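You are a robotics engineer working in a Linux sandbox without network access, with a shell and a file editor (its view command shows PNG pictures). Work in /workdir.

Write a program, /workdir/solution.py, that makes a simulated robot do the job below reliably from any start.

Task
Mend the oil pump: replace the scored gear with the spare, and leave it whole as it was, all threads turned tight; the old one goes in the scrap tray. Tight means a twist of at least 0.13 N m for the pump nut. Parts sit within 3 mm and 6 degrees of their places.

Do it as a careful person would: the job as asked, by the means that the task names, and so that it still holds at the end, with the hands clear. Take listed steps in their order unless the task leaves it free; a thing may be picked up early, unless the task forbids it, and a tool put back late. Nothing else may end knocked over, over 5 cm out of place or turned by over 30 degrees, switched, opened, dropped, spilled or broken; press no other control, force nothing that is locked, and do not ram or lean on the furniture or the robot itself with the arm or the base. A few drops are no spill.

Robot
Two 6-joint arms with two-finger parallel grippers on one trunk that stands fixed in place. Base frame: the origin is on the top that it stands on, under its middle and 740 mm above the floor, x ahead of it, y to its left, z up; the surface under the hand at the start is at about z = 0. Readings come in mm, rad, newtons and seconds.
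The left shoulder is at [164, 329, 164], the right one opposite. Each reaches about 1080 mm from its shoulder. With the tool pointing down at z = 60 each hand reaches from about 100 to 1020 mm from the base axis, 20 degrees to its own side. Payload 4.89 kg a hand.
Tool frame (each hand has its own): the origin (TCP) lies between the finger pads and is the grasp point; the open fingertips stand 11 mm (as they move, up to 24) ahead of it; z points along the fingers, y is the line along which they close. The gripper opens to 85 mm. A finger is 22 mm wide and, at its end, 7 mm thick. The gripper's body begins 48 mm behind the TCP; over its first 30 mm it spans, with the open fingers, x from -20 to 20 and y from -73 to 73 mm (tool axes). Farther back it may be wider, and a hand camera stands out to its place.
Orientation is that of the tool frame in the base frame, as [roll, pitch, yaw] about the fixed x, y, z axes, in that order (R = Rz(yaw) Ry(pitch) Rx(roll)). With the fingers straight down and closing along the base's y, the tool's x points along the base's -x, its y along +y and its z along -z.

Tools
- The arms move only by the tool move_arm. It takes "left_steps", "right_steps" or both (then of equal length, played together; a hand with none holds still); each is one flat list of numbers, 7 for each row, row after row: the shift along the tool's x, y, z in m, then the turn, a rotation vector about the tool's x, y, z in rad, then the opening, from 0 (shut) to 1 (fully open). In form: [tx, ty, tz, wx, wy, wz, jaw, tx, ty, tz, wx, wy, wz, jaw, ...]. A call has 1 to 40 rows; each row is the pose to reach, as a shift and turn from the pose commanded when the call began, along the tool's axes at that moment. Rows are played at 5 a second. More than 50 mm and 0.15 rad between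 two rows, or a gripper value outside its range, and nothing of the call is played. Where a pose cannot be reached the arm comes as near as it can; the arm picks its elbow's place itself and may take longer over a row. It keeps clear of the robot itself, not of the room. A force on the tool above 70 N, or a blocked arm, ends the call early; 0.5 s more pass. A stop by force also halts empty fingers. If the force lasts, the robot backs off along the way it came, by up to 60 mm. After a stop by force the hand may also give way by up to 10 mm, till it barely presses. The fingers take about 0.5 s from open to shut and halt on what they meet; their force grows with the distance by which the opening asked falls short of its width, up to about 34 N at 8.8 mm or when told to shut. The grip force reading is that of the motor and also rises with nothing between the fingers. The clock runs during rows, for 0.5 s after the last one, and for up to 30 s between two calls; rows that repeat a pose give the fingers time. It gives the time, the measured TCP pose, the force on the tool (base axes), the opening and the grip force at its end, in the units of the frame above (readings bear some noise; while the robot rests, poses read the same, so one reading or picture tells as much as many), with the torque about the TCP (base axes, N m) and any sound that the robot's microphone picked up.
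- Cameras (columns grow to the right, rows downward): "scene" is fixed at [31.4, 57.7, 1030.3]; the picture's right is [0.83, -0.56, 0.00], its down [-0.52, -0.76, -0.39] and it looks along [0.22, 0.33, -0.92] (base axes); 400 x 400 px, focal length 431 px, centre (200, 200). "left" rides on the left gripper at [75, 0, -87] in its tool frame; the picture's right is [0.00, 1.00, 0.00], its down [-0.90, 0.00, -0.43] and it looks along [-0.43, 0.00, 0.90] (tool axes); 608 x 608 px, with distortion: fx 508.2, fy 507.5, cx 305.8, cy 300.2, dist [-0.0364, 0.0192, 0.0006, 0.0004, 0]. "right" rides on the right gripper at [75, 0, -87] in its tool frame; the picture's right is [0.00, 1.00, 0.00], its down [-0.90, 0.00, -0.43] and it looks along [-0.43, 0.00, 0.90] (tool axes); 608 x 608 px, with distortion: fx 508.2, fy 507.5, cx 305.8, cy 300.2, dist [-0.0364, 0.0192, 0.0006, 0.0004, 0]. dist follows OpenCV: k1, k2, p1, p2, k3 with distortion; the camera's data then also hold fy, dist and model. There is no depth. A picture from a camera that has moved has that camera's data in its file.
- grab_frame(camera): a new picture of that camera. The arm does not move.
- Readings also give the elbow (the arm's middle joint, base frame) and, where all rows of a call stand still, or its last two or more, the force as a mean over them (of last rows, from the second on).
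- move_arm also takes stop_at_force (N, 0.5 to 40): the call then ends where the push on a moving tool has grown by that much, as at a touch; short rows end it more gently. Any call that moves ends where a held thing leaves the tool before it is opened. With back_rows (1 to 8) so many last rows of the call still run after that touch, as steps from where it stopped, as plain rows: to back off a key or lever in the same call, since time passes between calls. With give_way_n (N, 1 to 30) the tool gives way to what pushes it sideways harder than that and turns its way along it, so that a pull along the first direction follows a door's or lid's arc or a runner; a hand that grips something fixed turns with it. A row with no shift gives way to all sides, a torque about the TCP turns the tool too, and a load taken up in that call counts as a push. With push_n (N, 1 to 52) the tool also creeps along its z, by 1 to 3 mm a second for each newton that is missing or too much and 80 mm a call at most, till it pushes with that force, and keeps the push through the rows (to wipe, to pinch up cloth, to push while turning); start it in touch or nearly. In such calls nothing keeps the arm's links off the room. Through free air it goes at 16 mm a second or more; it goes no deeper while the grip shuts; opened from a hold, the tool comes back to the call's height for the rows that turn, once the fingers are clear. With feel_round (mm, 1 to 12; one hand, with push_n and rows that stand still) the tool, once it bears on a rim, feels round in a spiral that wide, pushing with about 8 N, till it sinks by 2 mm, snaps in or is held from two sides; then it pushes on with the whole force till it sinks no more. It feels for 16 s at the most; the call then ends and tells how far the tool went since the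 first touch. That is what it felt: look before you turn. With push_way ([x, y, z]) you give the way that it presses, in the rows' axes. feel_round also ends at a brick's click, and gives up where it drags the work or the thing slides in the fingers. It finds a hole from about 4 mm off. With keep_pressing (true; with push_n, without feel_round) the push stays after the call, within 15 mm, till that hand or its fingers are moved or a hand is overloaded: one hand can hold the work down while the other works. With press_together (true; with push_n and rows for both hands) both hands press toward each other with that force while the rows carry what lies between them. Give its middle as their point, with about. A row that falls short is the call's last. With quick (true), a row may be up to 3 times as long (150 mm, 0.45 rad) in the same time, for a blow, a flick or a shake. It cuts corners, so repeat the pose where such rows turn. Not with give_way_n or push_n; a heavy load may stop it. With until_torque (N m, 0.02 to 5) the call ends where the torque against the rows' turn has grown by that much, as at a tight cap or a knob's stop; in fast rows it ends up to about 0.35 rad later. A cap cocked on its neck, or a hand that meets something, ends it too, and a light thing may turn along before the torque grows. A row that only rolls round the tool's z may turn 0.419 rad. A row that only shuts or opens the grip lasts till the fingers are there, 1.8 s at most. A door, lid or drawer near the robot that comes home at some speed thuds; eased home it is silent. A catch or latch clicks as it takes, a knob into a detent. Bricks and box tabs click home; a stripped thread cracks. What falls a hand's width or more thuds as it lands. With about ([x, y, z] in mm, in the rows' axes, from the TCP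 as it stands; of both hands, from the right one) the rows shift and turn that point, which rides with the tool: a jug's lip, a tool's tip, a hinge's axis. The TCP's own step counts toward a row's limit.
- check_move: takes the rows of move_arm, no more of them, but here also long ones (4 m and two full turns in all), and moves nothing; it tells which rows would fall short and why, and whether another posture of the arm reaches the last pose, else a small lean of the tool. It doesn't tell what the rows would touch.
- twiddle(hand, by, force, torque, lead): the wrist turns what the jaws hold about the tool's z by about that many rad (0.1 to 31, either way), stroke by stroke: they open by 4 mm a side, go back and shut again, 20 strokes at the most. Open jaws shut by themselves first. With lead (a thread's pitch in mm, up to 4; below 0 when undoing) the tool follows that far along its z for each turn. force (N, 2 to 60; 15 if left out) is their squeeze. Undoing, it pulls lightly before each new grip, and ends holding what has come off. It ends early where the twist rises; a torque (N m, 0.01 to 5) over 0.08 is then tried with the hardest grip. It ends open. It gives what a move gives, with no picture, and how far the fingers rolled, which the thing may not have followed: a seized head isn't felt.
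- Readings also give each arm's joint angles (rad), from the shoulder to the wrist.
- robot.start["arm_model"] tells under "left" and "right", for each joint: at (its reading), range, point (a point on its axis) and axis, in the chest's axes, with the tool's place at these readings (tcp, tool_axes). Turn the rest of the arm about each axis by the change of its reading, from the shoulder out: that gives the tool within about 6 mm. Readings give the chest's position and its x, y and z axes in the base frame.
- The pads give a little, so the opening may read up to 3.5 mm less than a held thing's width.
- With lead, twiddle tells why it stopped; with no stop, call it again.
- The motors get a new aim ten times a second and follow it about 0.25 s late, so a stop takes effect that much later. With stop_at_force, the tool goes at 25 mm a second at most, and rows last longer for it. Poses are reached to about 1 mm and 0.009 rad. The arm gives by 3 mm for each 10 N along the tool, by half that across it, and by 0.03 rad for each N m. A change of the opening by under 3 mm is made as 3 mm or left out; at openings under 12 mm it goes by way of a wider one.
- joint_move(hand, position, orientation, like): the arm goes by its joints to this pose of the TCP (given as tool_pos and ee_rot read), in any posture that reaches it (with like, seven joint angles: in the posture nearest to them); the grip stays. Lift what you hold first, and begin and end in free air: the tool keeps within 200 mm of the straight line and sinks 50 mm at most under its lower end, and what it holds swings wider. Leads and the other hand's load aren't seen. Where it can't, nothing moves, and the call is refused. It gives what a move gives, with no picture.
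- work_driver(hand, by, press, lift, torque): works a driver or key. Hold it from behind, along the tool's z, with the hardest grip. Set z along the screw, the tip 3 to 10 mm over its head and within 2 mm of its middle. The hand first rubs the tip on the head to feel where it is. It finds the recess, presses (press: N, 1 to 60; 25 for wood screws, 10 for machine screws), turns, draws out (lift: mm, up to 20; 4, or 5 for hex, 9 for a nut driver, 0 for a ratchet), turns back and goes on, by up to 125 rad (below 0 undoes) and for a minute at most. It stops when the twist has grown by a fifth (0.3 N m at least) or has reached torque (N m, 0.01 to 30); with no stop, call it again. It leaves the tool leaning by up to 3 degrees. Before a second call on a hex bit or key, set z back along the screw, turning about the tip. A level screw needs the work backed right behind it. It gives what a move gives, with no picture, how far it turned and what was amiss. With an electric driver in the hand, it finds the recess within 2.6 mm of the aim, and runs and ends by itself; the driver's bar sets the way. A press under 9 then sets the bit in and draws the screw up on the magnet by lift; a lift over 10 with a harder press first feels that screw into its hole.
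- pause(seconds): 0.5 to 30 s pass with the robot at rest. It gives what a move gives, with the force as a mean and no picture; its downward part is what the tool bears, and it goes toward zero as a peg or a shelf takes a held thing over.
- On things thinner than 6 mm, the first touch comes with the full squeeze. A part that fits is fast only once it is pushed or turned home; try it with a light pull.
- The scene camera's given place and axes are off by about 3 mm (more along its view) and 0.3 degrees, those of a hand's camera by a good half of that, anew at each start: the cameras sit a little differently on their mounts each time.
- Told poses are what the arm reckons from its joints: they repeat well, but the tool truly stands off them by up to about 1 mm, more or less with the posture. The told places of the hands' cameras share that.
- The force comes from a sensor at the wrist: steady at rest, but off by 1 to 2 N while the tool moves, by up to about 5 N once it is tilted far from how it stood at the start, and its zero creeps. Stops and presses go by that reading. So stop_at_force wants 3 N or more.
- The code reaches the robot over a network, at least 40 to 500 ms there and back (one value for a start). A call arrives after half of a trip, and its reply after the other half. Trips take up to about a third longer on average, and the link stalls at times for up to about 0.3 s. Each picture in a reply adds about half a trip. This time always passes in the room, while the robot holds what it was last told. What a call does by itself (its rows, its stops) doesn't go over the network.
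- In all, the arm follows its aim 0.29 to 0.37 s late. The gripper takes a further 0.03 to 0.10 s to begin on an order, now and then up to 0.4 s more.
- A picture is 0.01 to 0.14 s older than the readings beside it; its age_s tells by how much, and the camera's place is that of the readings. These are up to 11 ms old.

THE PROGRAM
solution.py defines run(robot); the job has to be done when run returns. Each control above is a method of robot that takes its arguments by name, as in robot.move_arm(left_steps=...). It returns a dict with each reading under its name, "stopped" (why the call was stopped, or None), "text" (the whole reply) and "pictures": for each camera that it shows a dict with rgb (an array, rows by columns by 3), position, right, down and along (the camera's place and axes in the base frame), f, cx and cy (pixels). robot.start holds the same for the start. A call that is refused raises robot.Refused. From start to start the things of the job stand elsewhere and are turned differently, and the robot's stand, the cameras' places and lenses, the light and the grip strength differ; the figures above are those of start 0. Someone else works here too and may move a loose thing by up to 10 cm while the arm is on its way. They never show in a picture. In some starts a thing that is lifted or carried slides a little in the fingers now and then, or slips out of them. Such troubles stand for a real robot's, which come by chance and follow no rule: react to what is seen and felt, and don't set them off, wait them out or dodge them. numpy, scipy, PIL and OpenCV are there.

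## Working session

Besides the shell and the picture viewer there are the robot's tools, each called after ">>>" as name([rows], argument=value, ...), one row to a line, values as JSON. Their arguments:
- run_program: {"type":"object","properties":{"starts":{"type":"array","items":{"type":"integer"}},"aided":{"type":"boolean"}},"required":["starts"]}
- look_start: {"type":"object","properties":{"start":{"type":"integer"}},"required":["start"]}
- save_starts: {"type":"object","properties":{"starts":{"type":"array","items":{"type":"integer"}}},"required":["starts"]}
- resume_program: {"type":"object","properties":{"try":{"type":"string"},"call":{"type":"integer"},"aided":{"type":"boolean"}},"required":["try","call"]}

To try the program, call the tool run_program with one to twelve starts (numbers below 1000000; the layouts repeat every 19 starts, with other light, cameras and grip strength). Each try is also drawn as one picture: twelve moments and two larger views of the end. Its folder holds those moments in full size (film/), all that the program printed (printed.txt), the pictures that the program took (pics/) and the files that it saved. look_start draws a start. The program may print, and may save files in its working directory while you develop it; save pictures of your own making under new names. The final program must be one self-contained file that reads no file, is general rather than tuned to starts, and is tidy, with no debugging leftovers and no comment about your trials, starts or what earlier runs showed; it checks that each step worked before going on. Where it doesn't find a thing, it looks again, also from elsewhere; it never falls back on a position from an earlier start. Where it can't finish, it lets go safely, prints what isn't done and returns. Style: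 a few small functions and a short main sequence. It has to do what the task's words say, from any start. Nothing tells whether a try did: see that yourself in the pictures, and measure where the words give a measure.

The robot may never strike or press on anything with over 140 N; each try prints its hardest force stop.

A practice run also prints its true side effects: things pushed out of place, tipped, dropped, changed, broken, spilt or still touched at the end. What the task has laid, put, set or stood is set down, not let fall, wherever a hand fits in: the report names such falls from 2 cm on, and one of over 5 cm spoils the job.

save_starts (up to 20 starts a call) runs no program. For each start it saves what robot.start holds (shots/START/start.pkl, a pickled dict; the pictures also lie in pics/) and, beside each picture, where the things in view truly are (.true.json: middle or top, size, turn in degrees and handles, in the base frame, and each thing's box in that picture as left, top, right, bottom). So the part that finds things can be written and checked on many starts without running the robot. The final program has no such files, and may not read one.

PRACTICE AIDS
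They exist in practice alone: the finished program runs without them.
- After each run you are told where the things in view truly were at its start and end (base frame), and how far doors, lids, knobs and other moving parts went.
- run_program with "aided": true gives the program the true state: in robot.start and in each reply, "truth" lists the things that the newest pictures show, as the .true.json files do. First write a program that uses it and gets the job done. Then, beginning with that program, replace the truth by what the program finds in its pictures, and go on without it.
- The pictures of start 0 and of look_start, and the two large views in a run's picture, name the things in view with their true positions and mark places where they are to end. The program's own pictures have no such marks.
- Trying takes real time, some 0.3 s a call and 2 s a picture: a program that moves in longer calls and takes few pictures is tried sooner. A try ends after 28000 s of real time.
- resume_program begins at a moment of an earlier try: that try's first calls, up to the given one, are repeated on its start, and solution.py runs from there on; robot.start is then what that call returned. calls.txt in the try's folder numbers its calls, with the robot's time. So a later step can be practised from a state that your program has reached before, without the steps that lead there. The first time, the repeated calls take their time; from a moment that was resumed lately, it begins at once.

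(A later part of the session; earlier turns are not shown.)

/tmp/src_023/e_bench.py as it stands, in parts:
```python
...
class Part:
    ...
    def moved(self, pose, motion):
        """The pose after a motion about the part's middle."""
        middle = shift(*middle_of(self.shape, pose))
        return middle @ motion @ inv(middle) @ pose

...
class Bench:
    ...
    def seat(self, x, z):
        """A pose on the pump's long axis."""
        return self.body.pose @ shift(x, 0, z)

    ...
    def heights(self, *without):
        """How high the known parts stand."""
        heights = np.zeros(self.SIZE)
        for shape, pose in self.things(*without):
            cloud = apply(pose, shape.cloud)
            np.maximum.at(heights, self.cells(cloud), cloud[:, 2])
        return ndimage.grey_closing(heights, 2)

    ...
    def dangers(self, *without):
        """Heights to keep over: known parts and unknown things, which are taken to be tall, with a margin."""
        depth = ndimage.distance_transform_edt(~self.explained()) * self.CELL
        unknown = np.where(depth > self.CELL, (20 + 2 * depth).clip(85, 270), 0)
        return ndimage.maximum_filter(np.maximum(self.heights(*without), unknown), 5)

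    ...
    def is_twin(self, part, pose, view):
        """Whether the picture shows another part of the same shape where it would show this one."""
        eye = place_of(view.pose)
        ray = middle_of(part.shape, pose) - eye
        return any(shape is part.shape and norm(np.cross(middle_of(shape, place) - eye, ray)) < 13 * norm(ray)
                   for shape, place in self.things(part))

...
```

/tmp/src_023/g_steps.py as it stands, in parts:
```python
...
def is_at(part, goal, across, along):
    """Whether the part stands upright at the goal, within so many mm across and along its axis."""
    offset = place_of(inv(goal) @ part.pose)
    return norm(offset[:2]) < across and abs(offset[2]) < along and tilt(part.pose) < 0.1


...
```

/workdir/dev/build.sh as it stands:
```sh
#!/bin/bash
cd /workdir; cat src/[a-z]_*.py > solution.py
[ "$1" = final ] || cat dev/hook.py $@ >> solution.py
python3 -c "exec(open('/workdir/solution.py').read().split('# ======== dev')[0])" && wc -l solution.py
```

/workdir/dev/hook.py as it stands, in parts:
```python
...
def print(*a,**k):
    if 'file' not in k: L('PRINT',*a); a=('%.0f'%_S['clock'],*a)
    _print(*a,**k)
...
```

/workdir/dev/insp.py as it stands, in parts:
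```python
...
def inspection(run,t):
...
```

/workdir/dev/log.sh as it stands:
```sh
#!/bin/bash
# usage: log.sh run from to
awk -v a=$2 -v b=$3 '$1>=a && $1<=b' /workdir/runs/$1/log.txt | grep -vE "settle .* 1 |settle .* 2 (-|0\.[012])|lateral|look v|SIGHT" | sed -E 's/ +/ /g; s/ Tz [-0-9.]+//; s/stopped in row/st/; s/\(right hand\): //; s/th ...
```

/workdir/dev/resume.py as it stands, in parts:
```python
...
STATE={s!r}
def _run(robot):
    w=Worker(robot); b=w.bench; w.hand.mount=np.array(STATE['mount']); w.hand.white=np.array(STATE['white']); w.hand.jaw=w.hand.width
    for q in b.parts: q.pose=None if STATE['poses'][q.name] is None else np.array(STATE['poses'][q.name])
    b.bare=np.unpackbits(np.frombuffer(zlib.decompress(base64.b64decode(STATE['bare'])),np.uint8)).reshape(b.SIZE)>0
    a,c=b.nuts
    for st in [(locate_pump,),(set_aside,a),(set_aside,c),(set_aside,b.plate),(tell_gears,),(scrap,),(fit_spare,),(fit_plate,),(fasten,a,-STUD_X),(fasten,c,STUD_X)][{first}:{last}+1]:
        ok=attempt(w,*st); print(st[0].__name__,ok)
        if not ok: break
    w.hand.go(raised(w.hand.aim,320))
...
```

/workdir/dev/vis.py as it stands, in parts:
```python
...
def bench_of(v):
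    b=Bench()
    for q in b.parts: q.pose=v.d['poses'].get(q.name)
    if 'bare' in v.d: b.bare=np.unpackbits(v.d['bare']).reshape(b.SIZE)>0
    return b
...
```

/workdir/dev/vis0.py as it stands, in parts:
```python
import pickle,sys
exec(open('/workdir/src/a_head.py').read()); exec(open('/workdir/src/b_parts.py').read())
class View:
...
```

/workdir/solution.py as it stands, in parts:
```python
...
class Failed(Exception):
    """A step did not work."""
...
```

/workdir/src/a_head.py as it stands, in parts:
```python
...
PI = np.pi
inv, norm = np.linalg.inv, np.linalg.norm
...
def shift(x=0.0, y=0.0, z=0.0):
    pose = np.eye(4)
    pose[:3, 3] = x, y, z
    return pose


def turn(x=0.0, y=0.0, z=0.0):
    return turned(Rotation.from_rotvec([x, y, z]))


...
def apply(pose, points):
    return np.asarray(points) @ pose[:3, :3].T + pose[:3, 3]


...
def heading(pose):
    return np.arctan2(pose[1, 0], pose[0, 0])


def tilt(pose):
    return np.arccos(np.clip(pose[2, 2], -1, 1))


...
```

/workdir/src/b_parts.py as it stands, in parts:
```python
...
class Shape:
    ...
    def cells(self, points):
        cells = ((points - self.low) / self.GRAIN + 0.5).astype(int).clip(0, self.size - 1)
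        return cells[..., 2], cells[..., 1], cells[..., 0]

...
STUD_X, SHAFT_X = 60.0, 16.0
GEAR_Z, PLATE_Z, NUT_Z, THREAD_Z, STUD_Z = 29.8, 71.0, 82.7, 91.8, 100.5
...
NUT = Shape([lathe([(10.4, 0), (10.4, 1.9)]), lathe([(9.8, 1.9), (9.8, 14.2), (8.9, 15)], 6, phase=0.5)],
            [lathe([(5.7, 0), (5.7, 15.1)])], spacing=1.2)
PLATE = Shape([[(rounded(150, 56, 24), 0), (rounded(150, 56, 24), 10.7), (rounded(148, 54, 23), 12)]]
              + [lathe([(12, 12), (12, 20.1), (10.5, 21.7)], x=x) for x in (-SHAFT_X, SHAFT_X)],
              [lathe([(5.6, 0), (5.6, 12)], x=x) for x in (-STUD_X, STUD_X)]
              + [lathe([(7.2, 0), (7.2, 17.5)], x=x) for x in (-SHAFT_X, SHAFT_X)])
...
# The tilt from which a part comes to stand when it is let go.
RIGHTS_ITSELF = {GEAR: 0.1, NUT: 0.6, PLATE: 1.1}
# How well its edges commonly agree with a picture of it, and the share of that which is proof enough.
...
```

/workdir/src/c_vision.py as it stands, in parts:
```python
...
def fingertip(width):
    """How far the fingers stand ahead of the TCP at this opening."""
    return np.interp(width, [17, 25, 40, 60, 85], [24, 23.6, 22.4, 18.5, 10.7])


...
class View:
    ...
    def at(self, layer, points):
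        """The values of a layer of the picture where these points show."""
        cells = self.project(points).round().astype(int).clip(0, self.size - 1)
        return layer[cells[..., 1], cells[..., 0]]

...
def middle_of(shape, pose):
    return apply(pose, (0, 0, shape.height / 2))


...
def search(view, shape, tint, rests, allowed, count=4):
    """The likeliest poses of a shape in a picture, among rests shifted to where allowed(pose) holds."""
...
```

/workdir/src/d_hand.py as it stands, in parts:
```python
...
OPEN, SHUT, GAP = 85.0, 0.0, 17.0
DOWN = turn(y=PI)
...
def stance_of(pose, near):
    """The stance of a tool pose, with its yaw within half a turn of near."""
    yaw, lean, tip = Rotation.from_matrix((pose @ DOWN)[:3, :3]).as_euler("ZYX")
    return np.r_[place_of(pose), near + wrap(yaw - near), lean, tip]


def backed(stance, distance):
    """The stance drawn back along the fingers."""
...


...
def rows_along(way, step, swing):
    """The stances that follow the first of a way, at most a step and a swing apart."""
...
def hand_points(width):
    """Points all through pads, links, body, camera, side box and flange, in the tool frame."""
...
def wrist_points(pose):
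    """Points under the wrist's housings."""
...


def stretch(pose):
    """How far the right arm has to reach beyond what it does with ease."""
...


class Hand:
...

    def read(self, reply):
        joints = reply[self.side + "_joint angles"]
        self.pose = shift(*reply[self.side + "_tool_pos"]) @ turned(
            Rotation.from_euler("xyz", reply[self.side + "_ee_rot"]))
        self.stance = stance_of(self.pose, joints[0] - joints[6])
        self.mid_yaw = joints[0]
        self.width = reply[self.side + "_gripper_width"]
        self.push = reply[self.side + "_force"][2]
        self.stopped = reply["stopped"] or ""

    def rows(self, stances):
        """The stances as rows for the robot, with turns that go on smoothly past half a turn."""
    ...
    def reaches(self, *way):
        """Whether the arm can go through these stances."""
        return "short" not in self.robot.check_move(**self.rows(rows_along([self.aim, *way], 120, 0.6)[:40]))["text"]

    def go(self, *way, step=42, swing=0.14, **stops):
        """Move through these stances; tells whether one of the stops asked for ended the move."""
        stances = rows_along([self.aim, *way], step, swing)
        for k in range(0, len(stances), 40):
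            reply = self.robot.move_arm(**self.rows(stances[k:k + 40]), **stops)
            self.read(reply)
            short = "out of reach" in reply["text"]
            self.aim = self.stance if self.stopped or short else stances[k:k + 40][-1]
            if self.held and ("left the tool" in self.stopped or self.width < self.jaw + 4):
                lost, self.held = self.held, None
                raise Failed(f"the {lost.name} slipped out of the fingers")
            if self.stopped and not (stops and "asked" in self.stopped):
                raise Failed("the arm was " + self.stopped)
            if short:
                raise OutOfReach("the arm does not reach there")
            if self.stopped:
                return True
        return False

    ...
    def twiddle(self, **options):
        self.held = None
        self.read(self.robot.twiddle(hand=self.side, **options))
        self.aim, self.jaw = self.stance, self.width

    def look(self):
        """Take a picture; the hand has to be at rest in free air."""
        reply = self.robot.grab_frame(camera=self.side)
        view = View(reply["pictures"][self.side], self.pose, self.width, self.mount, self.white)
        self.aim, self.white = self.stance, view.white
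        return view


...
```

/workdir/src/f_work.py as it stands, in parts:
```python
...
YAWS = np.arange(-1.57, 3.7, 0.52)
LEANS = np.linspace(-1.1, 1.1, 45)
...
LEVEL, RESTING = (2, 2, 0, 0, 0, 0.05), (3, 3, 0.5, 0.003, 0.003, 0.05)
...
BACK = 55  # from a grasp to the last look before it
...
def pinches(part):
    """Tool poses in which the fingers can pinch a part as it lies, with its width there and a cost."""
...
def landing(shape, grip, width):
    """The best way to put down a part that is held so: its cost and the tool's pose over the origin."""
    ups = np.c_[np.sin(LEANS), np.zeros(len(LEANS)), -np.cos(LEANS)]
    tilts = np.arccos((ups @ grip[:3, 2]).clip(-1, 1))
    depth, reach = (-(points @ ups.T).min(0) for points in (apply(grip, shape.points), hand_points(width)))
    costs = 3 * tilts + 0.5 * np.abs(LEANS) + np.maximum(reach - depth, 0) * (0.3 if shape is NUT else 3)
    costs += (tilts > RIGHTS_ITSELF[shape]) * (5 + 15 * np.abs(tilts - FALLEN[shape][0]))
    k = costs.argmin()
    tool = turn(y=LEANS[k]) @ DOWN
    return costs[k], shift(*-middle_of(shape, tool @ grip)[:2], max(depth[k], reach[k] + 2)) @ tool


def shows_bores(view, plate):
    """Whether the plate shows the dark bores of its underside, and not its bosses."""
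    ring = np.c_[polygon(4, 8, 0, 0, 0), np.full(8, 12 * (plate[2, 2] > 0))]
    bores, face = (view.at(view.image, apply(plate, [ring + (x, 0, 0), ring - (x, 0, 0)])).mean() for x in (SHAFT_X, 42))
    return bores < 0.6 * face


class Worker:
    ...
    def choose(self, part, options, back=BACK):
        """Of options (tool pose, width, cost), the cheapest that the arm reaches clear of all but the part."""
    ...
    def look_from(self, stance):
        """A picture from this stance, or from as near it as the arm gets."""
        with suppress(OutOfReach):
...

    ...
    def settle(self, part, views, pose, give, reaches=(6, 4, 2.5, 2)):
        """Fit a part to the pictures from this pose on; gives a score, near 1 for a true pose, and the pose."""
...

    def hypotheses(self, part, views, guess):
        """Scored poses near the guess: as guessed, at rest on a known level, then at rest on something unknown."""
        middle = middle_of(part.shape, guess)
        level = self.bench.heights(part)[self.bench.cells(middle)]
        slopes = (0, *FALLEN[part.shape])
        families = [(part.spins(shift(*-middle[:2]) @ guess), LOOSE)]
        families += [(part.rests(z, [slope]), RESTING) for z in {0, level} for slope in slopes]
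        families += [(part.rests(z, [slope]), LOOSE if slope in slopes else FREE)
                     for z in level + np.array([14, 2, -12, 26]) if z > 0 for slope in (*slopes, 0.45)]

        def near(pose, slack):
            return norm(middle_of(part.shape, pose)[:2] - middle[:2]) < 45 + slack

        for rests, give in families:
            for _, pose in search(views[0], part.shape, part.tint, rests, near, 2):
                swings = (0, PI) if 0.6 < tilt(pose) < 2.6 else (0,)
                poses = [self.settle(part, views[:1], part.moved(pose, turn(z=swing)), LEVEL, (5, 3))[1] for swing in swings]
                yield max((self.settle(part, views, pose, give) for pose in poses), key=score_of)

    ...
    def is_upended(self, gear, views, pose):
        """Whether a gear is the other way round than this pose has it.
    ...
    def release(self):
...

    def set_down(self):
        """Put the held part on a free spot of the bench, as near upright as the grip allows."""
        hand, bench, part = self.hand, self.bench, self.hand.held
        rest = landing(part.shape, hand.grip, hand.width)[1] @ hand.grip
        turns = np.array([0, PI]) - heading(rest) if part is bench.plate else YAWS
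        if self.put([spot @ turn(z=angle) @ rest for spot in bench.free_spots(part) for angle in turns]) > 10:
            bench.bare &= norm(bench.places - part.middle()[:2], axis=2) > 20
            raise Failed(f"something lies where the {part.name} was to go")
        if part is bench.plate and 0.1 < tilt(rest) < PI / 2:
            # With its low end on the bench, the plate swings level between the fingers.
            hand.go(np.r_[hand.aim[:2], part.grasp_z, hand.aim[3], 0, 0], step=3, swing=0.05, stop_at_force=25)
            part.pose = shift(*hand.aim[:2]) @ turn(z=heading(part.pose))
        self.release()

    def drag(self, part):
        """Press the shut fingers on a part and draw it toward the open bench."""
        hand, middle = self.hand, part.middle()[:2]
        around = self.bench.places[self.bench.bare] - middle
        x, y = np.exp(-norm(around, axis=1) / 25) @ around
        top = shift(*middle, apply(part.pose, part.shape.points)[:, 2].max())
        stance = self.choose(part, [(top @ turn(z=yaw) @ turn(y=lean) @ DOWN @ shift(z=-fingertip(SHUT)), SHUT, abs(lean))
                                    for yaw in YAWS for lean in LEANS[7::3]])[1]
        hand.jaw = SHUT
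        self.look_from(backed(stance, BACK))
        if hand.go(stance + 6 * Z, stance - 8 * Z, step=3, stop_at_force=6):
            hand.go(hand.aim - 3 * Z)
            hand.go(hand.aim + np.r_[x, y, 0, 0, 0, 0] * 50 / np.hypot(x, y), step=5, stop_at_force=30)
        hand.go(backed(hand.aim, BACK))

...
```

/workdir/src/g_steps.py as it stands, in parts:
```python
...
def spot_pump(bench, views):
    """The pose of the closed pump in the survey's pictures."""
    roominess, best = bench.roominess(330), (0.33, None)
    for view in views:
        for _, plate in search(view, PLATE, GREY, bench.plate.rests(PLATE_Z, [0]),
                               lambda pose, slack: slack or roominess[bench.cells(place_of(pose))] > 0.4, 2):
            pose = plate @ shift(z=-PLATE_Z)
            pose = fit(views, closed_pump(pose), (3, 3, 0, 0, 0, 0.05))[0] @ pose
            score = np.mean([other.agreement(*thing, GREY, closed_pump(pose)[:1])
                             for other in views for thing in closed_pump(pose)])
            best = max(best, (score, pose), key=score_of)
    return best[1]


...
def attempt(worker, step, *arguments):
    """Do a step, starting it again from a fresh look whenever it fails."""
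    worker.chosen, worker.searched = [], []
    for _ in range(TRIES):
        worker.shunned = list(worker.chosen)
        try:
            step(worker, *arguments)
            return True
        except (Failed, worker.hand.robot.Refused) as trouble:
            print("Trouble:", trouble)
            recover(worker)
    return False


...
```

```bash
cd /workdir && python3 - <<'E'
def sub(f,a,b):
    s=open(f).read(); assert s.count(a)==1,(f,a,s.count(a)); open(f,'w').write(s.replace(a,b))
sub('src/b_parts.py',"PLATE: 1.1}","PLATE: 1.35}")
f='src/f_work.py'
sub(f,'''def shows_bores(''','''def swung(plate, share):
    """The pose of a slanting plate once it has swung this share of the way to level, about its low end."""
    cloud, axis = apply(plate, PLATE.points), np.cross(plate[:3, 2], (0, 0, 1))
    hinge = shift(*cloud[cloud[:, 2] < cloud[:, 2].min() + 1].mean(0))
    return hinge @ turn(*axis * share * tilt(plate) / norm(axis)) @ inv(hinge) @ plate


def shows_bores(''')
sub(f,'''        turns = np.array([0, PI]) - heading(rest) if part is bench.plate else YAWS
''','''        slants = part is bench.plate and 0.1 < tilt(rest) < PI / 2
        if slants:
            rest = shift(*-swung(rest, 1)[:2, 3]) @ rest
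        turns = np.array([0, PI]) - heading(rest) if part is bench.plate else YAWS
''')
sub(f,'''        if part is bench.plate and 0.1 < tilt(rest) < PI / 2:
            # With its low end on the bench, the plate swings level between the fingers.
            hand.go(np.r_[hand.aim[:2], part.grasp_z, hand.aim[3], 0, 0], step=3, swing=0.05, stop_at_force=25)
            part.pose = shift(*hand.aim[:2]) @ turn(z=heading(part.pose))
        self.release()
''','''        if slants:
            self.swing_level(part)
        self.release()

    def swing_level(self, plate):
        """With its low end on the bench, let the held plate swing level between the fingers."""
        hand, start, ahead = self.hand, plate.pose, fingertip(plate.width) - 5
        pinch, plate.pose = apply(inv(hand.grip), (0, 0, ahead)), swung(start, 1)
        hand.go(*[backed(np.r_[apply(swung(start, share), pinch), hand.aim[3], hand.aim[4:] * (1 - share)], ahead)
                  for share in np.linspace(0, 1, 12)], step=6, swing=0.07, stop_at_force=25)
''')
E
python3 dev/resume.py 023_start1 202 3 3 && sed -i 's/^def _run(robot):/TRIES=2\ndef _run(robot):/' dev/eR.py && dev/build.sh dev/eR.py
```

```text
1445 solution.py
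```

>>> resume_program(try="023_start1", call=202, aided=true)

```text
start 1: the program ran to its end; ended at 476 s after 80 calls; force stops 0; side effects: none; picture: runs/025_start1/film.png
truly, at the start (base frame, mm): spare middle [245.0, 124.0, 29.0], turned 112.0 degrees; pump end plate middle [350.0, 55.0, 81.0], turned -90.0 degrees; scrap tray top [390.0, 315.0, 4.0], turned -90.0 degrees; leaflet middle [603.0, 126.0, 133.0], turned -85.0 degrees; scrap tray middle [390.0, 315.0, 13.0], turned -90.0 degrees; leaflet middle [589.0, -375.0, 133.0], turned -90.0 degrees; starter motor middle [949.0, -111.0, 182.0], turned -100.0 degrees; outlet holder middle [255.0, -190.0, 40.0], turned -90.0 degrees
truly, at the end (base frame, mm): drive gear middle [350.0, 71.0, 52.0], turned -90.0 degrees; spare middle [215.0, 135.0, 19.0], turned 60.0 degrees; pump end plate middle [127.0, 67.0, 11.0], turned -89.0 degrees; pump nut middle [377.0, 210.0, 8.0], turned -122.0 degrees; pump nut middle [190.0, -13.0, 8.0], turned -175.0 degrees; scored gear middle [350.0, 38.0, 59.0], turned -72.0 degrees; scrap tray top [390.0, 315.0, 4.0], turned -90.0 degrees; gear block middle [260.0, 255.0, 12.0], turned -90.0 degrees
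462 Trouble: the end plate slipped out of the fingers
474 set_aside True
```

```bash
cd /workdir && dev/log.sh 025_start1 405 480 | grep -vE "settle" | cut -c1-150
```

```text
 406.1 #38 move 10 (226.0 61.1 104.0) y1.55 w 73.2 F (0.3 0.0 0.1) 
 407.2 #39 move 2 (226.2 61.2 84.9) y1.55 w 73.2 F (0.1 -0.6 0.2) 
 408.4 #41 move 1 (226.3 61.5 76.0) y1.56 w 73.2 F (-0.1 0.3 0.4) 
 411.7 #42 move 13 {'stop_at_force': 7} (227.4 61.7 31.0) y1.56 w 73.2 F (-1.0 0.0 -0.2) 
 413.1 #43 move 2 (227.2 61.6 31.0) y1.56 w 55.9 F (-1.2 -0.2 0.5) 
 413.1 #43 PICK end plate (226.7 36.4 20.6|89.2 179.0) w 55.9
 413.1 #44 choose 24 (137.87 67.09 32.31 1.58 -0.00 0.00) w 55.9 cost 32.2 cpu 0.0
 417.7 #45 move 19 {'stop_at_force': 20} (226.5 61.9 120.6) y1.56 w 55.9 F (-0.2 1.1 -2.5) 
 421.1 #46 move 13 (137.2 66.8 47.6) y1.58 w 55.9 F (0.3 -0.4 -2.6) 
 422.4 #47 move 3 {'stop_at_force': 7} (137.4 67.1 37.9) y1.58 w 55.9 F (-0.5 0.2 -2.7) 
 425.0 #48 move 11 {'stop_at_force': 4} (137.3 67.4 31.0) y1.58 w 55.9 F (0.2 -0.1 -2.7) st 10 touch
 425.0 #48 PUT (137.5 42.2 20.7|90.2 179.5) short -1.3
 426.3 #49 move 2 (137.3 67.4 31.0) y1.58 w 72.7 F (-0.3 0.1 -0.1) 
 427.5 #50 move 2 (137.1 66.8 80.7) y1.58 w 72.7 F (0.3 0.5 -0.6) 
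 427.5 #51 choose 33 (137.48 42.26 159.99 1.03 -0.00 0.00) w 85.0 cost 0.0 cpu 0.0
 429.7 #52 move 6 (159.2 28.6 160.1) y1.04 w 85.2 F (0.0 0.4 -1.1) 
 431.4 #54 move 4 (115.9 55.7 159.8) y1.03 w 85.2 F (-0.1 0.3 -0.6) 
 431.4 #55 INSPECT end plate True (137.1 42.1 21.0|90.1 178.8) T pump end plate (137 43 11) yaw -90.0 tilt 180 d=(-0.1 -0.9 -0.8) cpu 0.6
 431.4 #56 choose 576 (137.26 48.11 30.31 1.59 0.75 0.03) w 56 cost 5.9 cpu 0.2
 436.0 #57 move 12 (138.5 85.5 84.2) y1.50 w 73.2 F (-1.3 0.3 0.1) 
 437.1 #58 move 2 (138.6 85.4 71.1) y1.50 w 73.2 F (-1.3 0.0 1.3) 
 438.2 #60 move 1 (137.9 79.3 62.5) y1.50 w 73.2 F (-1.0 -0.4 1.2) 
 441.4 #61 move 12 {'stop_at_force': 7} (137.0 48.4 30.4) y1.50 w 73.2 F (-1.4 0.1 0.8) 
 442.7 #62 move 2 (137.0 48.6 30.4) y1.50 w 55.9 F (-0.9 0.6 1.1) 
 442.7 #62 PICK end plate (137.0 41.8 21.0|90.1 178.8) T pump end plate (137 43 11) yaw -90.0 tilt 180 d=(-0.2 -1.2 -0.8) w 55.9
 442.7 #63 choose 24 (125.77 35.25 75.98 -1.58 -1.10 0.00) w 55.9 cost 15.6 cpu 0.0
 445.0 #64 move 7 {'stop_at_force': 20} (136.9 48.0 61.0) y1.50 w 55.9 F (-0.7 -0.3 -2.1) 
 453.8 #65 move 40 (125.6 36.0 92.0) y-1.73 w 55.9 F (-2.0 -0.6 -1.1) 
 454.7 #66 move 1 (125.8 35.9 91.6) y-1.73 w 55.9 F (-2.1 -0.3 -1.5) 
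 456.1 #67 move 3 {'stop_at_force': 7} (125.6 35.5 80.4) y-1.73 w 55.9 F (-1.8 -0.6 -1.2) 
 458.5 #68 move 11 {'stop_at_force': 4} (125.9 36.2 75.0) y-1.73 w 55.9 F (-2.3 0.2 1.3) st 10 touch
 458.5 #68 PUT (125.9 25.3 71.2|89.9 73.7) short -0.9
 461.6 #69 move 23 {'stop_at_force': 25} (125.5 67.5 55.5) y-1.61 w 45.1 F (-0.1 0.4 -0.2) st 13 the held thing left the tool
 461.6 #69 PRINT Trouble: the end plate slipped out of the fingers
 462.9 #70 move 3 (125.7 67.7 170.0) y-1.61 w 45.1 F (-1.1 0.4 0.1) 
 464.3 #71 move 2 (125.7 67.8 169.8) y-1.61 w 85.2 F (-1.0 0.0 0.0) 
 469.3 #73 move 21 (290.2 159.3 420.1) y0.05 w 85.2 F (0.2 0.0 -1.2) 
 469.3 #75 choose 33 (126.01 78.57 159.98 0.51 -0.00 0.00) w 85.0 cost 0.0 cpu 0.1
 472.3 #76 move 10 (137.4 57.5 159.6) y0.51 w 85.2 F (0.0 0.3 -0.5) 
 474.0 #78 move 4 (114.1 100.3 160.5) y0.51 w 85.2 F (0.3 -0.3 -0.9) 
 474.0 #79 INSPECT end plate True (126.3 66.4 0.0|91.2 0.0) T pump end plate (127 67 11) yaw -89.0 tilt 0 d=(-0.7 -0.6 -0.2) cpu 0.6
 474.0 #79 PRINT set_aside True
 476.2 #80 move 4 (114.8 99.3 320.3) y0.51 w 85.2 F (-0.3 0.1 -0.2) 
```

```bash
cd /workdir && python3 - <<'E'
def sub(f,a,b):
    s=open(f).read(); assert s.count(a)==1,(f,a,s.count(a)); open(f,'w').write(s.replace(a,b))
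f='src/f_work.py'
sub(f,'''    depth, reach = (-(points @ ups.T).min(0) for points in (apply(grip, shape.points), hand_points(width)))
    costs = 3 * tilts + 0.5 * np.abs(LEANS) + np.maximum(reach - depth, 0) * (0.3 if shape is NUT else 3)
''','''    levels = apply(grip, shape.points) @ ups.T
    depth, reach = -levels.min(0), -(hand_points(width) @ ups.T).min(0)
    costs = 3 * tilts + 0.5 * np.abs(LEANS) + np.maximum(reach - depth, 0) * (0.3 if shape is NUT else 3)
    costs += 0.05 * tilts * np.maximum(levels.max(0) - 25, 0)  # a high end would swing against the palm
''')
E
dev/build.sh dev/eR.py
```

```text
1447 solution.py
```

>>> resume_program(try="023_start1", call=202, aided=true)

```text
start 1: the program ran to its end; ended at 584 s after 175 calls; force stops 0; side effects: none; picture: runs/026_start1/film.png
truly, at the start (base frame, mm): spare middle [245.0, 124.0, 29.0], turned 112.0 degrees; pump end plate middle [350.0, 55.0, 81.0], turned -90.0 degrees; scrap tray top [390.0, 315.0, 4.0], turned -90.0 degrees; leaflet middle [603.0, 126.0, 133.0], turned -85.0 degrees; scrap tray middle [390.0, 315.0, 13.0], turned -90.0 degrees; leaflet middle [589.0, -375.0, 133.0], turned -90.0 degrees; starter motor middle [949.0, -111.0, 182.0], turned -100.0 degrees; outlet holder middle [255.0, -190.0, 40.0], turned -90.0 degrees
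truly, at the end (base frame, mm): drive gear middle [350.0, 71.0, 52.0], turned -90.0 degrees; spare middle [215.0, 135.0, 19.0], turned 60.0 degrees; pump end plate middle [30.0, 223.0, 11.0], turned -90.0 degrees; scored gear middle [350.0, 38.0, 59.0], turned -72.0 degrees; scrap tray top [390.0, 315.0, 4.0], turned -90.0 degrees; gear block middle [260.0, 255.0, 12.0], turned -90.0 degrees
477 Trouble: the end plate does not stand up
581 Trouble: the end plate does not stand up
582 set_aside False
```

```bash
cd /workdir && dev/log.sh 026_start1 405 500 | grep -vE "settle" | tail -32 | cut -c1-150; python3 dev/resume.py 023_start17 98 1 1 && sed -i 's/^def _run(robot):/TRIES=3\ndef _run(robot):/' dev/eR.py && dev/build.sh dev/eR.py
```

```text
 459.3 #77 move 1 (126.9 78.7 69.1) y1.57 w 73.2 F (0.2 0.2 -0.6) 
 462.5 #78 move 12 {'stop_at_force': 7} (126.0 79.3 24.3) y1.57 w 73.2 F (0.5 0.0 -0.3) 
 463.8 #79 move 2 (125.8 79.2 24.2) y1.57 w 55.9 F (-0.5 -0.8 -0.3) 
 463.8 #79 PICK end plate (126.0 78.8 20.3|90.1 179.2) T pump end plate (126 80 11) yaw -90.0 tilt 180 d=(-0.2 -1.1 -1.6) w 55.9
 463.8 #80 choose 24 (126.00 78.29 25.90 1.57 -0.00 0.00) w 55.9 cost 31.3 cpu 0.0
 465.5 #81 move 4 {'stop_at_force': 20} (126.5 78.9 41.6) y1.57 w 55.9 F (-0.1 -0.4 -3.8) 
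 466.6 #82 move 2 (126.4 79.0 41.9) y1.57 w 55.9 F (-0.5 0.1 -3.5) 
 468.0 #83 move 3 {'stop_at_force': 7} (126.5 78.4 31.5) y1.57 w 55.9 F (0.2 0.1 -2.4) 
 470.7 #84 move 11 {'stop_at_force': 4} (126.2 78.5 24.3) y1.57 w 55.9 F (0.5 0.1 -2.2) st 11 touch
 470.7 #84 PUT (126.2 78.1 20.4|90.1 179.5) short -1.6
 472.1 #85 move 2 (126.2 78.5 24.3) y1.57 w 73.7 F (0.4 0.3 -0.4) 
 473.2 #86 move 2 (126.1 78.5 74.2) y1.57 w 73.7 F (0.2 -1.0 -1.3) 
 473.2 #87 choose 33 (126.15 78.18 159.67 1.03 -0.00 0.00) w 85.0 cost 0.0 cpu 0.0
 475.3 #88 move 6 (147.4 64.4 159.7) y1.03 w 85.2 F (0.2 0.1 -0.4) 
 477.0 #90 move 4 (105.1 91.1 159.1) y1.03 w 85.2 F (0.3 -0.1 0.2) 
 477.0 #91 INSPECT end plate True (125.6 77.9 20.7|90.1 178.9) T pump end plate (126 79 11) yaw -90.0 tilt 180 d=(-0.6 -1.0 -1.1) cpu 0.5
 477.0 #91 PRINT Trouble: the end plate does not stand up
 478.4 #92 move 1 (104.6 91.1 170.2) y1.03 w 85.2 F (-0.5 -0.3 -0.9) 
 479.6 #93 move 2 (104.6 91.0 170.1) y1.03 w 85.2 F (-0.6 -0.1 -0.8) 
 483.0 #95 move 13 (289.4 160.4 420.3) y0.05 w 85.2 F (0.1 0.2 -0.3) 
 483.0 #97 choose 33 (125.42 77.96 160.02 0.51 -0.00 0.00) w 85.0 cost 0.0 cpu 0.0
 486.0 #98 move 10 (137.4 55.3 161.3) y0.52 w 85.2 F (0.4 -0.1 -0.2) 
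 487.7 #100 move 4 (112.5 99.7 159.4) y0.51 w 85.2 F (0.3 -0.9 -0.2) 
 487.7 #101 INSPECT end plate True (125.6 77.6 21.0|90.2 179.0) T pump end plate (126 79 11) yaw -90.0 tilt 180 d=(-0.6 -1.3 -0.9) cpu 0.6
 487.7 #102 choose 582 (125.57 99.93 23.96 1.57 -0.30 0.02) w 56 cost 15.3 cpu 0.2
 492.4 #103 move 12 (127.0 84.0 76.5) y1.56 w 73.2 F (0.2 0.3 -0.2) 
 493.6 #105 move 1 (125.9 86.8 67.1) y1.55 w 73.2 F (0.1 0.7 -0.6) 
 496.7 #106 move 12 {'stop_at_force': 7} (125.6 99.6 24.2) y1.55 w 73.2 F (-0.5 -0.2 -0.5) 
 498.0 #107 move 2 (125.6 99.5 24.2) y1.55 w 55.9 F (-0.3 -1.0 -0.3) 
 498.0 #107 PICK end plate (125.4 77.8 21.0|90.0 179.0) T pump end plate (126 79 11) yaw -90.0 tilt 180 d=(-0.8 -1.1 -0.9) w 55.9
 498.0 #108 choose 24 (30.05 243.62 25.12 1.57 -0.30 0.00) w 55.9 cost 32.9 cpu 0.0
 499.9 #109 move 5 {'stop_at_force': 20} (125.7 100.5 45.7) y1.55 w 55.9 F (-0.5 0.5 -3.5) 
1447 solution.py
```

>>> resume_program(try="023_start17", call=98, aided=true)

```text
start 17: the program ran to its end; ended at 276 s after 51 calls; force stops 0; side effects: none; picture: runs/027_start17/film.png
truly, at the start (base frame, mm): spare middle [447.0, 34.0, 29.0], turned -21.0 degrees; pump end plate middle [350.0, 55.0, 81.0], turned -90.0 degrees; pump nut middle [350.0, 115.0, 90.0], turned -90.0 degrees; pump nut middle [350.0, -5.0, 90.0], turned -90.0 degrees; scrap tray top [373.0, 248.0, 4.0], turned -4.0 degrees; leaflet middle [589.0, -375.0, 133.0], turned -90.0 degrees; shop rag middle [958.0, 379.0, 154.0], its own corners [[955.0, 274.0, 143.0], [944.0, 377.0, 141.0], [985.0, 495.0, 141.0], [922.0, 369.0, 141.0]], 42% lying open; leaflet middle [617.0, 125.0, 133.0], turned -83.0 degrees; water pump middle [957.0, 159.0, 179.0], turned -70.0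 degrees; starter motor middle [949.0, -111.0, 182.0], turned -100.0 degrees; scrap tray middle [373.0, 248.0, 13.0], turned -4.0 degrees; alternator middle [922.0, -375.0, 197.0], turned 110.0 degrees; outlet holder middle [255.0, -190.0, 40.0], turned -90.0 degrees; outlet holder middle [255.0, -265.0, 40.0], turned -90.0 degrees
truly, at the end (base frame, mm): spare middle [447.0, 34.0, 29.0], turned -21.0 degrees; pump end plate middle [350.0, 55.0, 81.0], turned -90.0 degrees; pump nut middle [350.0, 115.0, 90.0], turned -90.0 degrees; pump nut middle [248.0, -7.0, 8.0], turned -59.0 degrees; scrap tray top [373.0, 248.0, 4.0], turned -4.0 degrees; outlet holder middle [255.0, -190.0, 40.0], turned -90.0 degrees; outlet holder middle [255.0, -265.0, 40.0], turned -90.0 degrees; gear block middle [260.0, 255.0, 12.0], turned -90.0 degrees; scrap tray middle [373.0, 248.0, 13.0], turned -4.0 degrees; outlet holder middle [255.0, -340.0, 40.0], turned -90.0 degrees
273 set_aside True
```

```bash
cd /workdir && dev/log.sh 027_start17 190 400 | grep -vE "settle|move" | tail -32 | cut -c1-150
```

```text
 194.8 #5 choose 33 (350.04 -5.14 170.64 0.51 -0.00 0.00) w 85.0 cost 0.0 cpu 0.0
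 200.4 #9 INSPECT first nut False (350.0 -5.2 90.7|-132.4 0.5) T pump nut (311 -4 16) yaw -68.0 tilt 0 d=(39.0 -1.1 82.2) cpu 9.9
 221.2 #19 CAND first nut (311.4 -5.6 15.1|-156.0 180.0) (249.6 -225.5 -0.0|-30.0 0.0) (389.2 48.5 92.9|-0.0 98.5) cpu 2.9
 221.2 #20 choose 33 (311.40 -5.58 120.00 0.51 -0.00 0.00) w 85.0 cost 0.0 cpu 0.0
 231.5 #24 INSPECT first nut True (311.4 -4.5 7.9|-7.7 0.0) T pump nut (311 -4 16) yaw -68.0 tilt 0 d=(0.4 -0.5 -0.6) cpu 1.9
 231.5 #25 choose 936 (305.81 -6.80 35.84 0.39 -0.00 0.00) w 19 cost 1.1 cpu 0.2
 242.9 #30 PICK first nut (311.3 -4.5 7.9|-7.9 0.0) T pump nut (311 -4 16) yaw -68.0 tilt 0 d=(0.3 -0.5 -0.6) w 16.8
 242.9 #31 choose 132 (241.79 -8.42 28.89 0.52 -0.00 0.00) w 16.8 cost 0.7 cpu 0.1
 254.4 #35 PUT (246.8 -5.7 0.0|-0.1 0.5) short -0.1
 257.1 #38 choose 33 (246.84 -5.75 120.00 0.51 -0.00 0.00) w 85.0 cost 0.0 cpu 0.0
 261.5 #42 INSPECT first nut True (247.1 -6.4 0.0|0.5 0.0) T pump nut (247 -6 8) yaw -60.0 tilt 0 d=(0.1 -0.4 -0.5) cpu 0.4
 261.5 #43 choose 6 (247.14 -6.39 28.30 0.53 -0.00 0.00) w 17 cost 0.0 cpu 0.0
 270.6 #48 PICK first nut (247.0 -6.9 0.0|0.7 0.0) T pump nut (247 -6 8) yaw -60.0 tilt 0 d=(0.0 -0.9 -0.5) w 17.2
 273.4 #50 PRINT set_aside True
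```

```bash
cd /workdir && cat > /tmp/a.py <<'E'
exec(open('/workdir/dev/insp.py').read().split("if __name__")[0])
vs,name,pose,l,_=inspection('026_start1',487); b=bench_of(vs[0]); part=b.plate; part.pose=pose
o=[]
for tool,w,c in pinches(part):
    lc,t=landing(PLATE,inv(tool)@pose,w); g=inv(tool)@pose
    pts=np.vstack([apply(tool,hand_points(73)),wrist_points(tool)])
    o.append((round(c+lc,1),np.round(stance_of(tool,1.0),2).tolist(),round(tilt(t@g),2),round(t[2,3]),round((pts[:,2]-b.heights(part)[b.cells(pts)]).min())))
o.sort()
for x in o[:14]: print(x)
E
python3 /tmp/a.py
```

```text
(np.float64(4.7), [125.39, 130.72, 19.82, 1.6, 1.05, 0.04], np.float64(0.99), 108, 2)
(np.float64(4.7), [125.75, 24.62, 19.37, -1.6, 1.05, -0.04], np.float64(1.0), 108, -5)
(np.float64(5.0), [125.43, 135.92, 22.8, 1.6, 1.05, 0.04], np.float64(0.99), 110, 5)
(np.float64(5.0), [125.82, 19.42, 22.35, -1.6, 1.05, -0.04], np.float64(1.0), 111, -1)
(np.float64(5.1), [125.42, 129.94, 20.97, 1.6, 0.9, 0.03], np.float64(1.14), 116, 3)
(np.float64(5.1), [125.77, 25.4, 20.52, -1.59, 0.9, -0.03], np.float64(1.15), 116, 2)
(np.float64(5.3), [125.29, 133.7, 14.61, 1.6, 1.05, 0.04], np.float64(0.99), 113, -3)
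(np.float64(5.3), [125.46, 110.72, 19.72, 1.6, 1.05, 0.04], np.float64(0.99), 91, 2)
(np.float64(5.3), [125.67, 21.64, 14.16, -1.6, 1.05, -0.04], np.float64(1.0), 114, -10)
(np.float64(5.3), [125.68, 44.62, 19.47, -1.6, 1.05, -0.04], np.float64(1.0), 91, -7)
(np.float64(5.4), [125.47, 134.64, 24.7, 1.6, 0.9, 0.03], np.float64(1.14), 118, 6)
(np.float64(5.4), [125.49, 115.92, 22.7, 1.6, 1.05, 0.04], np.float64(0.99), 94, 5)
(np.float64(5.4), [125.85, 20.7, 24.25, -1.59, 0.9, -0.03], np.float64(1.15), 119, 6)
(np.float64(5.5), [125.44, 128.99, 21.99, -1.55, -0.75, -0.02], np.float64(1.29), 121, 3)
```

```bash
cd /workdir && awk '$1>=430 && $1<=458' runs/026_start1/log.txt | grep -E "check|choose|INSPECT" | sed -E 's/ +/ /g' | cut -c1-200 | head; cat >> /tmp/a.py <<'E'
solid,dang=b.heights(part),b.dangers(part); r=[]
for tool,w,c in pinches(part):
    c+=landing(PLATE,inv(tool)@pose,w)[0]
    wr=wrist_points(tool); pts=np.vstack([apply(tool,np.vstack([hand_points(56),hand_points(73)])),wr]); cells=b.cells(pts)
    ok=(pts[:,2]>solid[cells]).all(), (wr[:,2]>dang[cells][-len(wr):].clip(0,150)).all()
    i=np.maximum(dang[cells]+3-pts[:,2],0)
    if c<7: r.append((round(c+15*i.mean()+0.08*i.max()+stretch(tool)/40,1),round(c,1),bool(ok[0]),bool(ok[1]),np.round(stance_of(tool,1.0),2).tolist(),round(wr[:,2].min())))
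r.sort()
for x in r[:8]: print(x)
E
python3 /tmp/a.py | tail -8
```

```text
 432.8 #55 INSPECT end plate True (125.2 66.0 20.7|90.3 179.0) T pump end plate (125 67 11) yaw -90.0 tilt 180 d=(0.0 -1.0 -1.1) cpu 0.5
 432.8 #56 choose 582 (125.28 66.03 23.99 1.58 -0.00 0.02) w 56 cost 14.7 cpu 0.2
 441.9 #62 choose 24 (126.00 78.40 25.14 1.57 -0.00 0.00) w 55.9 cost 31.5 cpu 0.0
 450.9 #69 choose 33 (126.48 78.76 160.18 1.03 -0.00 0.00) w 85.0 cost 0.0 cpu 0.0
 454.8 #73 INSPECT end plate True (126.1 78.6 20.3|90.3 179.2) T pump end plate (126 80 11) yaw -90.0 tilt 180 d=(0.0 -1.3 -1.6) cpu 0.5
 454.8 #74 choose 582 (126.17 78.66 23.57 1.58 -0.00 0.01) w 56 cost 14.7 cpu 0.2
(np.float64(15.2), np.float64(6.0), False, False, [125.37, 138.37, 20.0, 1.6, 0.9, 0.03], 100)
(np.float64(16.1), np.float64(5.0), True, False, [125.43, 135.92, 22.8, 1.6, 1.05, 0.04], 73)
(np.float64(16.1), np.float64(5.4), True, False, [125.47, 134.64, 24.7, 1.6, 0.9, 0.03], 105)
(np.float64(16.4), np.float64(5.6), False, False, [125.33, 138.91, 17.6, 1.6, 1.05, 0.04], 68)
(np.float64(16.9), np.float64(5.7), True, False, [125.53, 132.94, 28.0, 1.6, 1.05, 0.04], 78)
(np.float64(17.4), np.float64(6.1), True, True, [125.56, 130.91, 29.4, 1.6, 0.9, 0.03], 110)
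(np.float64(17.5), np.float64(6.4), True, True, [125.41, 137.47, 22.29, -1.55, -0.75, -0.02], 129)
(np.float64(17.5), np.float64(6.4), True, True, [125.41, 137.47, 22.29, 1.59, 0.75, 0.02], 129)
```

```bash
cd /workdir && python3 - <<'E'
def sub(f,a,b):
    s=open(f).read(); assert s.count(a)==1,(f,a,s.count(a)); open(f,'w').write(s.replace(a,b))
f='src/f_work.py'
sub(f,"(5 + 15 * np.abs(","((15 if shape is PLATE else 5) + 15 * np.abs(")
E
python3 dev/resume.py 023_start1 202 3 3 && sed -i 's/^def _run(robot):/TRIES=2\ndef _run(robot):/' dev/eR.py && dev/build.sh dev/eR.py
```

```text
1447 solution.py
```

>>> resume_program(try="023_start1", call=202, aided=true)

```text
start 1: the program ran to its end; ended at 498 s after 86 calls; force stops 0; side effects: none; picture: runs/028_start1/film.png
truly, at the start (base frame, mm): spare middle [245.0, 124.0, 29.0], turned 112.0 degrees; pump end plate middle [350.0, 55.0, 81.0], turned -90.0 degrees; scrap tray top [390.0, 315.0, 4.0], turned -90.0 degrees; leaflet middle [603.0, 126.0, 133.0], turned -85.0 degrees; scrap tray middle [390.0, 315.0, 13.0], turned -90.0 degrees; leaflet middle [589.0, -375.0, 133.0], turned -90.0 degrees; starter motor middle [949.0, -111.0, 182.0], turned -100.0 degrees; outlet holder middle [255.0, -190.0, 40.0], turned -90.0 degrees
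truly, at the end (base frame, mm): drive gear middle [350.0, 71.0, 52.0], turned -90.0 degrees; spare middle [214.0, 141.0, 19.0], turned 56.0 degrees; pump end plate middle [126.0, 88.0, 11.0], turned -89.0 degrees; pump nut middle [178.0, -13.0, 8.0], turned -180.0 degrees; scored gear middle [350.0, 38.0, 59.0], turned -72.0 degrees; scrap tray top [390.0, 315.0, 4.0], turned -90.0 degrees; gear block middle [260.0, 255.0, 12.0], turned -90.0 degrees; outlet holder middle [255.0, -190.0, 40.0], turned -90.0 degrees
421 Trouble: the end plate slipped out of the fingers
496 set_aside True
```

```bash
cd /workdir && dev/log.sh 028_start1 403 520 | grep -vE "settle|move [0-9]+ \(" | head -40 | cut -c1-150
```

```text
 403.1 #32 choose 33 (273.91 43.82 160.21 0.51 -0.00 0.00) w 85.0 cost 0.0 cpu 0.0
 407.2 #36 INSPECT end plate True (226.6 35.8 21.0|89.6 179.1) T pump end plate (227 37 11) yaw -90.0 tilt 180 d=(-0.3 -1.1 -0.9) cpu 0.6
 407.2 #37 choose 582 (226.75 80.84 30.69 1.56 -0.00 -0.01) w 56 cost 25.5 cpu 0.2
 417.0 #42 move 12 {'stop_at_force': 7} (226.8 82.0 30.7) y1.57 w 73.2 F (0.3 -0.3 -0.3) 
 418.4 #43 PICK end plate (226.4 35.8 21.0|89.7 179.1) T pump end plate (227 37 11) yaw -90.0 tilt 180 d=(-0.4 -1.1 -0.9) w 55.9
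 418.4 #44 choose 24 (137.83 76.20 31.32 1.57 -0.00 0.00) w 55.9 cost 32.4 cpu 0.0
 420.6 #45 move 14 {'stop_at_force': 20} (226.8 81.8 69.1) y1.57 w 45.1 F (-0.6 0.3 0.2) st 9 the held thing left the tool
 420.6 #45 PRINT Trouble: the end plate slipped out of the fingers
 427.7 #51 choose 33 (226.59 35.91 160.26 0.51 -0.00 0.00) w 85.0 cost 0.0 cpu 0.1
 432.5 #55 INSPECT end plate True (225.5 36.5 20.9|91.1 179.2) T pump end plate (226 38 11) yaw -89.0 tilt 180 d=(-0.6 -1.5 -1.0) cpu 0.6
 432.5 #56 choose 582 (224.69 87.55 30.37 1.60 0.75 0.02) w 56 cost 6.6 cpu 0.2
 443.7 #61 move 13 {'stop_at_force': 7} (225.1 86.7 30.6) y1.48 w 73.2 F (-1.7 0.0 0.8) 
 445.2 #62 PICK end plate (225.7 36.0 20.9|91.1 179.2) T pump end plate (226 38 11) yaw -89.0 tilt 180 d=(-0.5 -1.9 -1.0) w 55.9
 445.2 #63 choose 24 (126.54 60.01 118.28 -1.56 -1.10 -0.00) w 55.9 cost 16.4 cpu 0.1
 450.5 #64 move 22 {'stop_at_force': 20} (224.8 86.7 136.3) y1.48 w 55.9 F (-1.4 -0.8 -1.9) 
 461.9 #67 move 3 {'stop_at_force': 7} (126.7 59.2 123.1) y-1.71 w 55.9 F (-1.6 0.0 -0.8) 
 464.9 #68 move 11 {'stop_at_force': 4} (126.9 59.8 112.5) y-1.71 w 55.9 F (-2.3 -0.4 -1.2) 
 464.9 #68 PUT (127.1 36.3 66.3|89.5 73.7) short -5.8
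 472.6 #69 move 34 {'stop_at_force': 25} (125.9 131.1 19.7) y-1.56 w 55.9 F (0.2 1.0 1.4) st 34 touch
 475.1 #72 choose 33 (126.22 89.67 155.08 0.51 -0.00 0.00) w 85.0 cost 0.0 cpu 0.0
 481.1 #76 INSPECT end plate True (126.2 86.6 0.0|91.1 0.0) T pump end plate (126 88 11) yaw -89.0 tilt 0 d=(0.2 -1.4 -0.2) cpu 0.7
 481.1 #77 choose 2 (126.22 86.57 21.50 -1.55 -0.00 0.00) w 56 cost 0.0 cpu 0.0
 491.7 #82 move 12 {'stop_at_force': 7} (126.3 86.8 22.0) y-1.56 w 72.7 F (0.3 0.1 -0.4) 
 493.1 #83 PICK end plate (125.9 86.8 0.0|91.0 0.0) T pump end plate (126 88 11) yaw -89.0 tilt 0 d=(-0.1 -1.2 -0.2) w 55.9
 495.5 #85 PRINT set_aside True
```

```bash
cd /workdir && python3 - <<'E'
def sub(f,a,b,n=1):
    s=open(f).read(); assert s.count(a)==n,(f,a,s.count(a)); open(f,'w').write(s.replace(a,b))
f='src/f_work.py'
sub(f,'''        """Press the shut fingers on a part and draw it toward the open bench."""
        hand, middle = self.hand, part.middle()[:2]
        around = self.bench.places[self.bench.bare] - middle
        x, y = np.exp(-norm(around, axis=1) / 25) @ around
        top = shift(*middle, apply(part.pose, part.shape.points)[:, 2].max())
        stance = self.choose(part, [(top @ turn(z=yaw) @ turn(y=lean) @ DOWN @ shift(z=-fingertip(SHUT)), SHUT, abs(lean))
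                                    for yaw in YAWS for lean in LEANS[7::3]])[1]
        hand.jaw = SHUT
        self.look_from(backed(stance, BACK))
        if hand.go(stance + 6 * Z, stance - 8 * Z, step=3, stop_at_force=6):
            hand.go(hand.aim - 3 * Z)
            hand.go(hand.aim + np.r_[x, y, 0, 0, 0, 0] * 50 / np.hypot(x, y), step=5, stop_at_force=30)
''','''        """Press the shut fingers on a part and draw it away from what hems it in."""
        hand, middle, levels = self.hand, part.middle()[:2], apply(part.pose, part.shape.points)[:, 2]
        around = self.bench.places[self.bench.dangers(part) < levels.min() + 4] - middle
        away = np.exp(-norm(around, axis=1) / 25) @ around
        top, tips = shift(*middle, levels.max()), DOWN @ shift(z=-fingertip(SHUT))
        stance = self.choose(part, [(top @ turn(z=yaw) @ turn(y=lean) @ tips, SHUT, abs(lean))
                                    for yaw in YAWS for lean in LEANS[7::3]])[1]
        hand.jaw = SHUT
        self.look_from(backed(stance, BACK))
        if hand.go(stance + 6 * Z, stance - 8 * Z, step=3, stop_at_force=6):
            hand.go(hand.aim - 3 * Z)
            hand.go(hand.aim + np.r_[50 * away / norm(away), np.zeros(4)], step=5, stop_at_force=30)
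''')
d='src/d_hand.py'
sub(d,'''    def read(self, reply):''','''    def call(self, control, **arguments):
        try:
            return getattr(self.robot, control)(**arguments)
        except self.robot.Refused as refusal:
            raise Failed(f"the robot refused: {refusal}") from refusal

    def read(self, reply):''')
sub(d,'''        return "short" not in self.robot.check_move(**self.rows(rows_along([self.aim, *way], 120, 0.6)[:40]))["text"]''',
'''        rows = self.rows(rows_along([self.aim, *way], 120, 0.6)[:40])
        return "short" not in self.call("check_move", **rows)["text"]''')
sub(d,'self.robot.move_arm(**self.rows','self.call("move_arm", **self.rows')
sub(d,'self.robot.twiddle(hand','self.call("twiddle", hand')
sub(d,'self.robot.grab_frame(camera','self.call("grab_frame", camera')
sub('src/g_steps.py','except (Failed, worker.hand.robot.Refused) as trouble:','except (Failed, ValueError) as trouble:')
E
dev/build.sh final; awk 'length>120{print FILENAME": "FNR": "$0}' src/*.py; python3 -m pyflakes solution.py 2>&1 | head
```

```text
1370 solution.py
src/f_work.py: 59:     bores, face = (view.at(view.image, apply(plate, [ring + (x, 0, 0), ring - (x, 0, 0)])).mean() for x in (SHAFT_X, 42))
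src/f_work.py: 151:                 poses = [self.settle(part, views[:1], part.moved(pose, turn(z=swing)), LEVEL, (5, 3))[1] for swing in swings]
src/f_work.py: 172:         if part is self.bench.spare and not is_at(pose, self.bench.seat(0, GEAR_Z), 20, 3) and self.is_upended(part, views, pose):
src/f_work.py: 210:             hits += [(score - 0.15 * sum(norm(middle_of(part.shape, pose) - place) < 40 for place in self.searched), pose)
python3.13: No module named pyflakes
```

```bash
cd /workdir && python3 - <<'E'
def sub(f,a,b,n=1):
    s=open(f).read(); assert s.count(a)==n,(f,a,s.count(a)); open(f,'w').write(s.replace(a,b))
f='src/f_work.py'
sub(f,'''    bores, face = (view.at(view.image, apply(plate, [ring + (x, 0, 0), ring - (x, 0, 0)])).mean() for x in (SHAFT_X, 42))
''','''    bores, face = (view.at(view.image, apply(plate, [ring + (x, 0, 0), ring - (x, 0, 0)])).mean()
                   for x in (SHAFT_X, 42))
''')
sub(f,'''                swings = (0, PI) if 0.6 < tilt(pose) < 2.6 else (0,)
                poses = [self.settle(part, views[:1], part.moved(pose, turn(z=swing)), LEVEL, (5, 3))[1] for swing in swings]
''','''                poses = [pose, part.moved(pose, turn(z=PI))] if 0.6 < tilt(pose) < 2.6 else [pose]
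                poses = [self.settle(part, views[:1], pose, LEVEL, (5, 3))[1] for pose in poses]
''')
sub(f,'''        if part is self.bench.spare and not is_at(pose, self.bench.seat(0, GEAR_Z), 20, 3) and self.is_upended(part, views, pose):
''','''        in_pump = is_at(pose, self.bench.seat(0, GEAR_Z), SHAFT_X + 4, 3)
        if part is self.bench.spare and not in_pump and self.is_upended(part, views, pose):
''')
sub(f,'''            hits += [(score - 0.15 * sum(norm(middle_of(part.shape, pose) - place) < 40 for place in self.searched), pose)
                     for view in views for score, pose in search(view, part.shape, part.tint, rests, allowed, 6)
                     if not bench.is_twin(part, pose, view)]
''','''            for view in views:
                for score, pose in search(view, part.shape, part.tint, rests, allowed, 6):
                    visits = sum(norm(middle_of(part.shape, pose) - place) < 40 for place in self.searched)
                    if not bench.is_twin(part, pose, view):
                        hits.append((score - 0.15 * visits, pose))
''')
E
dev/build.sh; sed -n '/^def run(robot):/,/The pump is mended/p' src/g_steps.py | head -3; grep -n "side effects" -r runs/021_start19/*.txt | head -2; ls runs/021_start19 | grep -v "^v"
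```

```text
1445 solution.py
def run(robot):
    with suppress(Failed):
        park(Hand(robot, "left"))
calls.txt
film
film.png
log.txt
pics
printed.txt
solution.py
```

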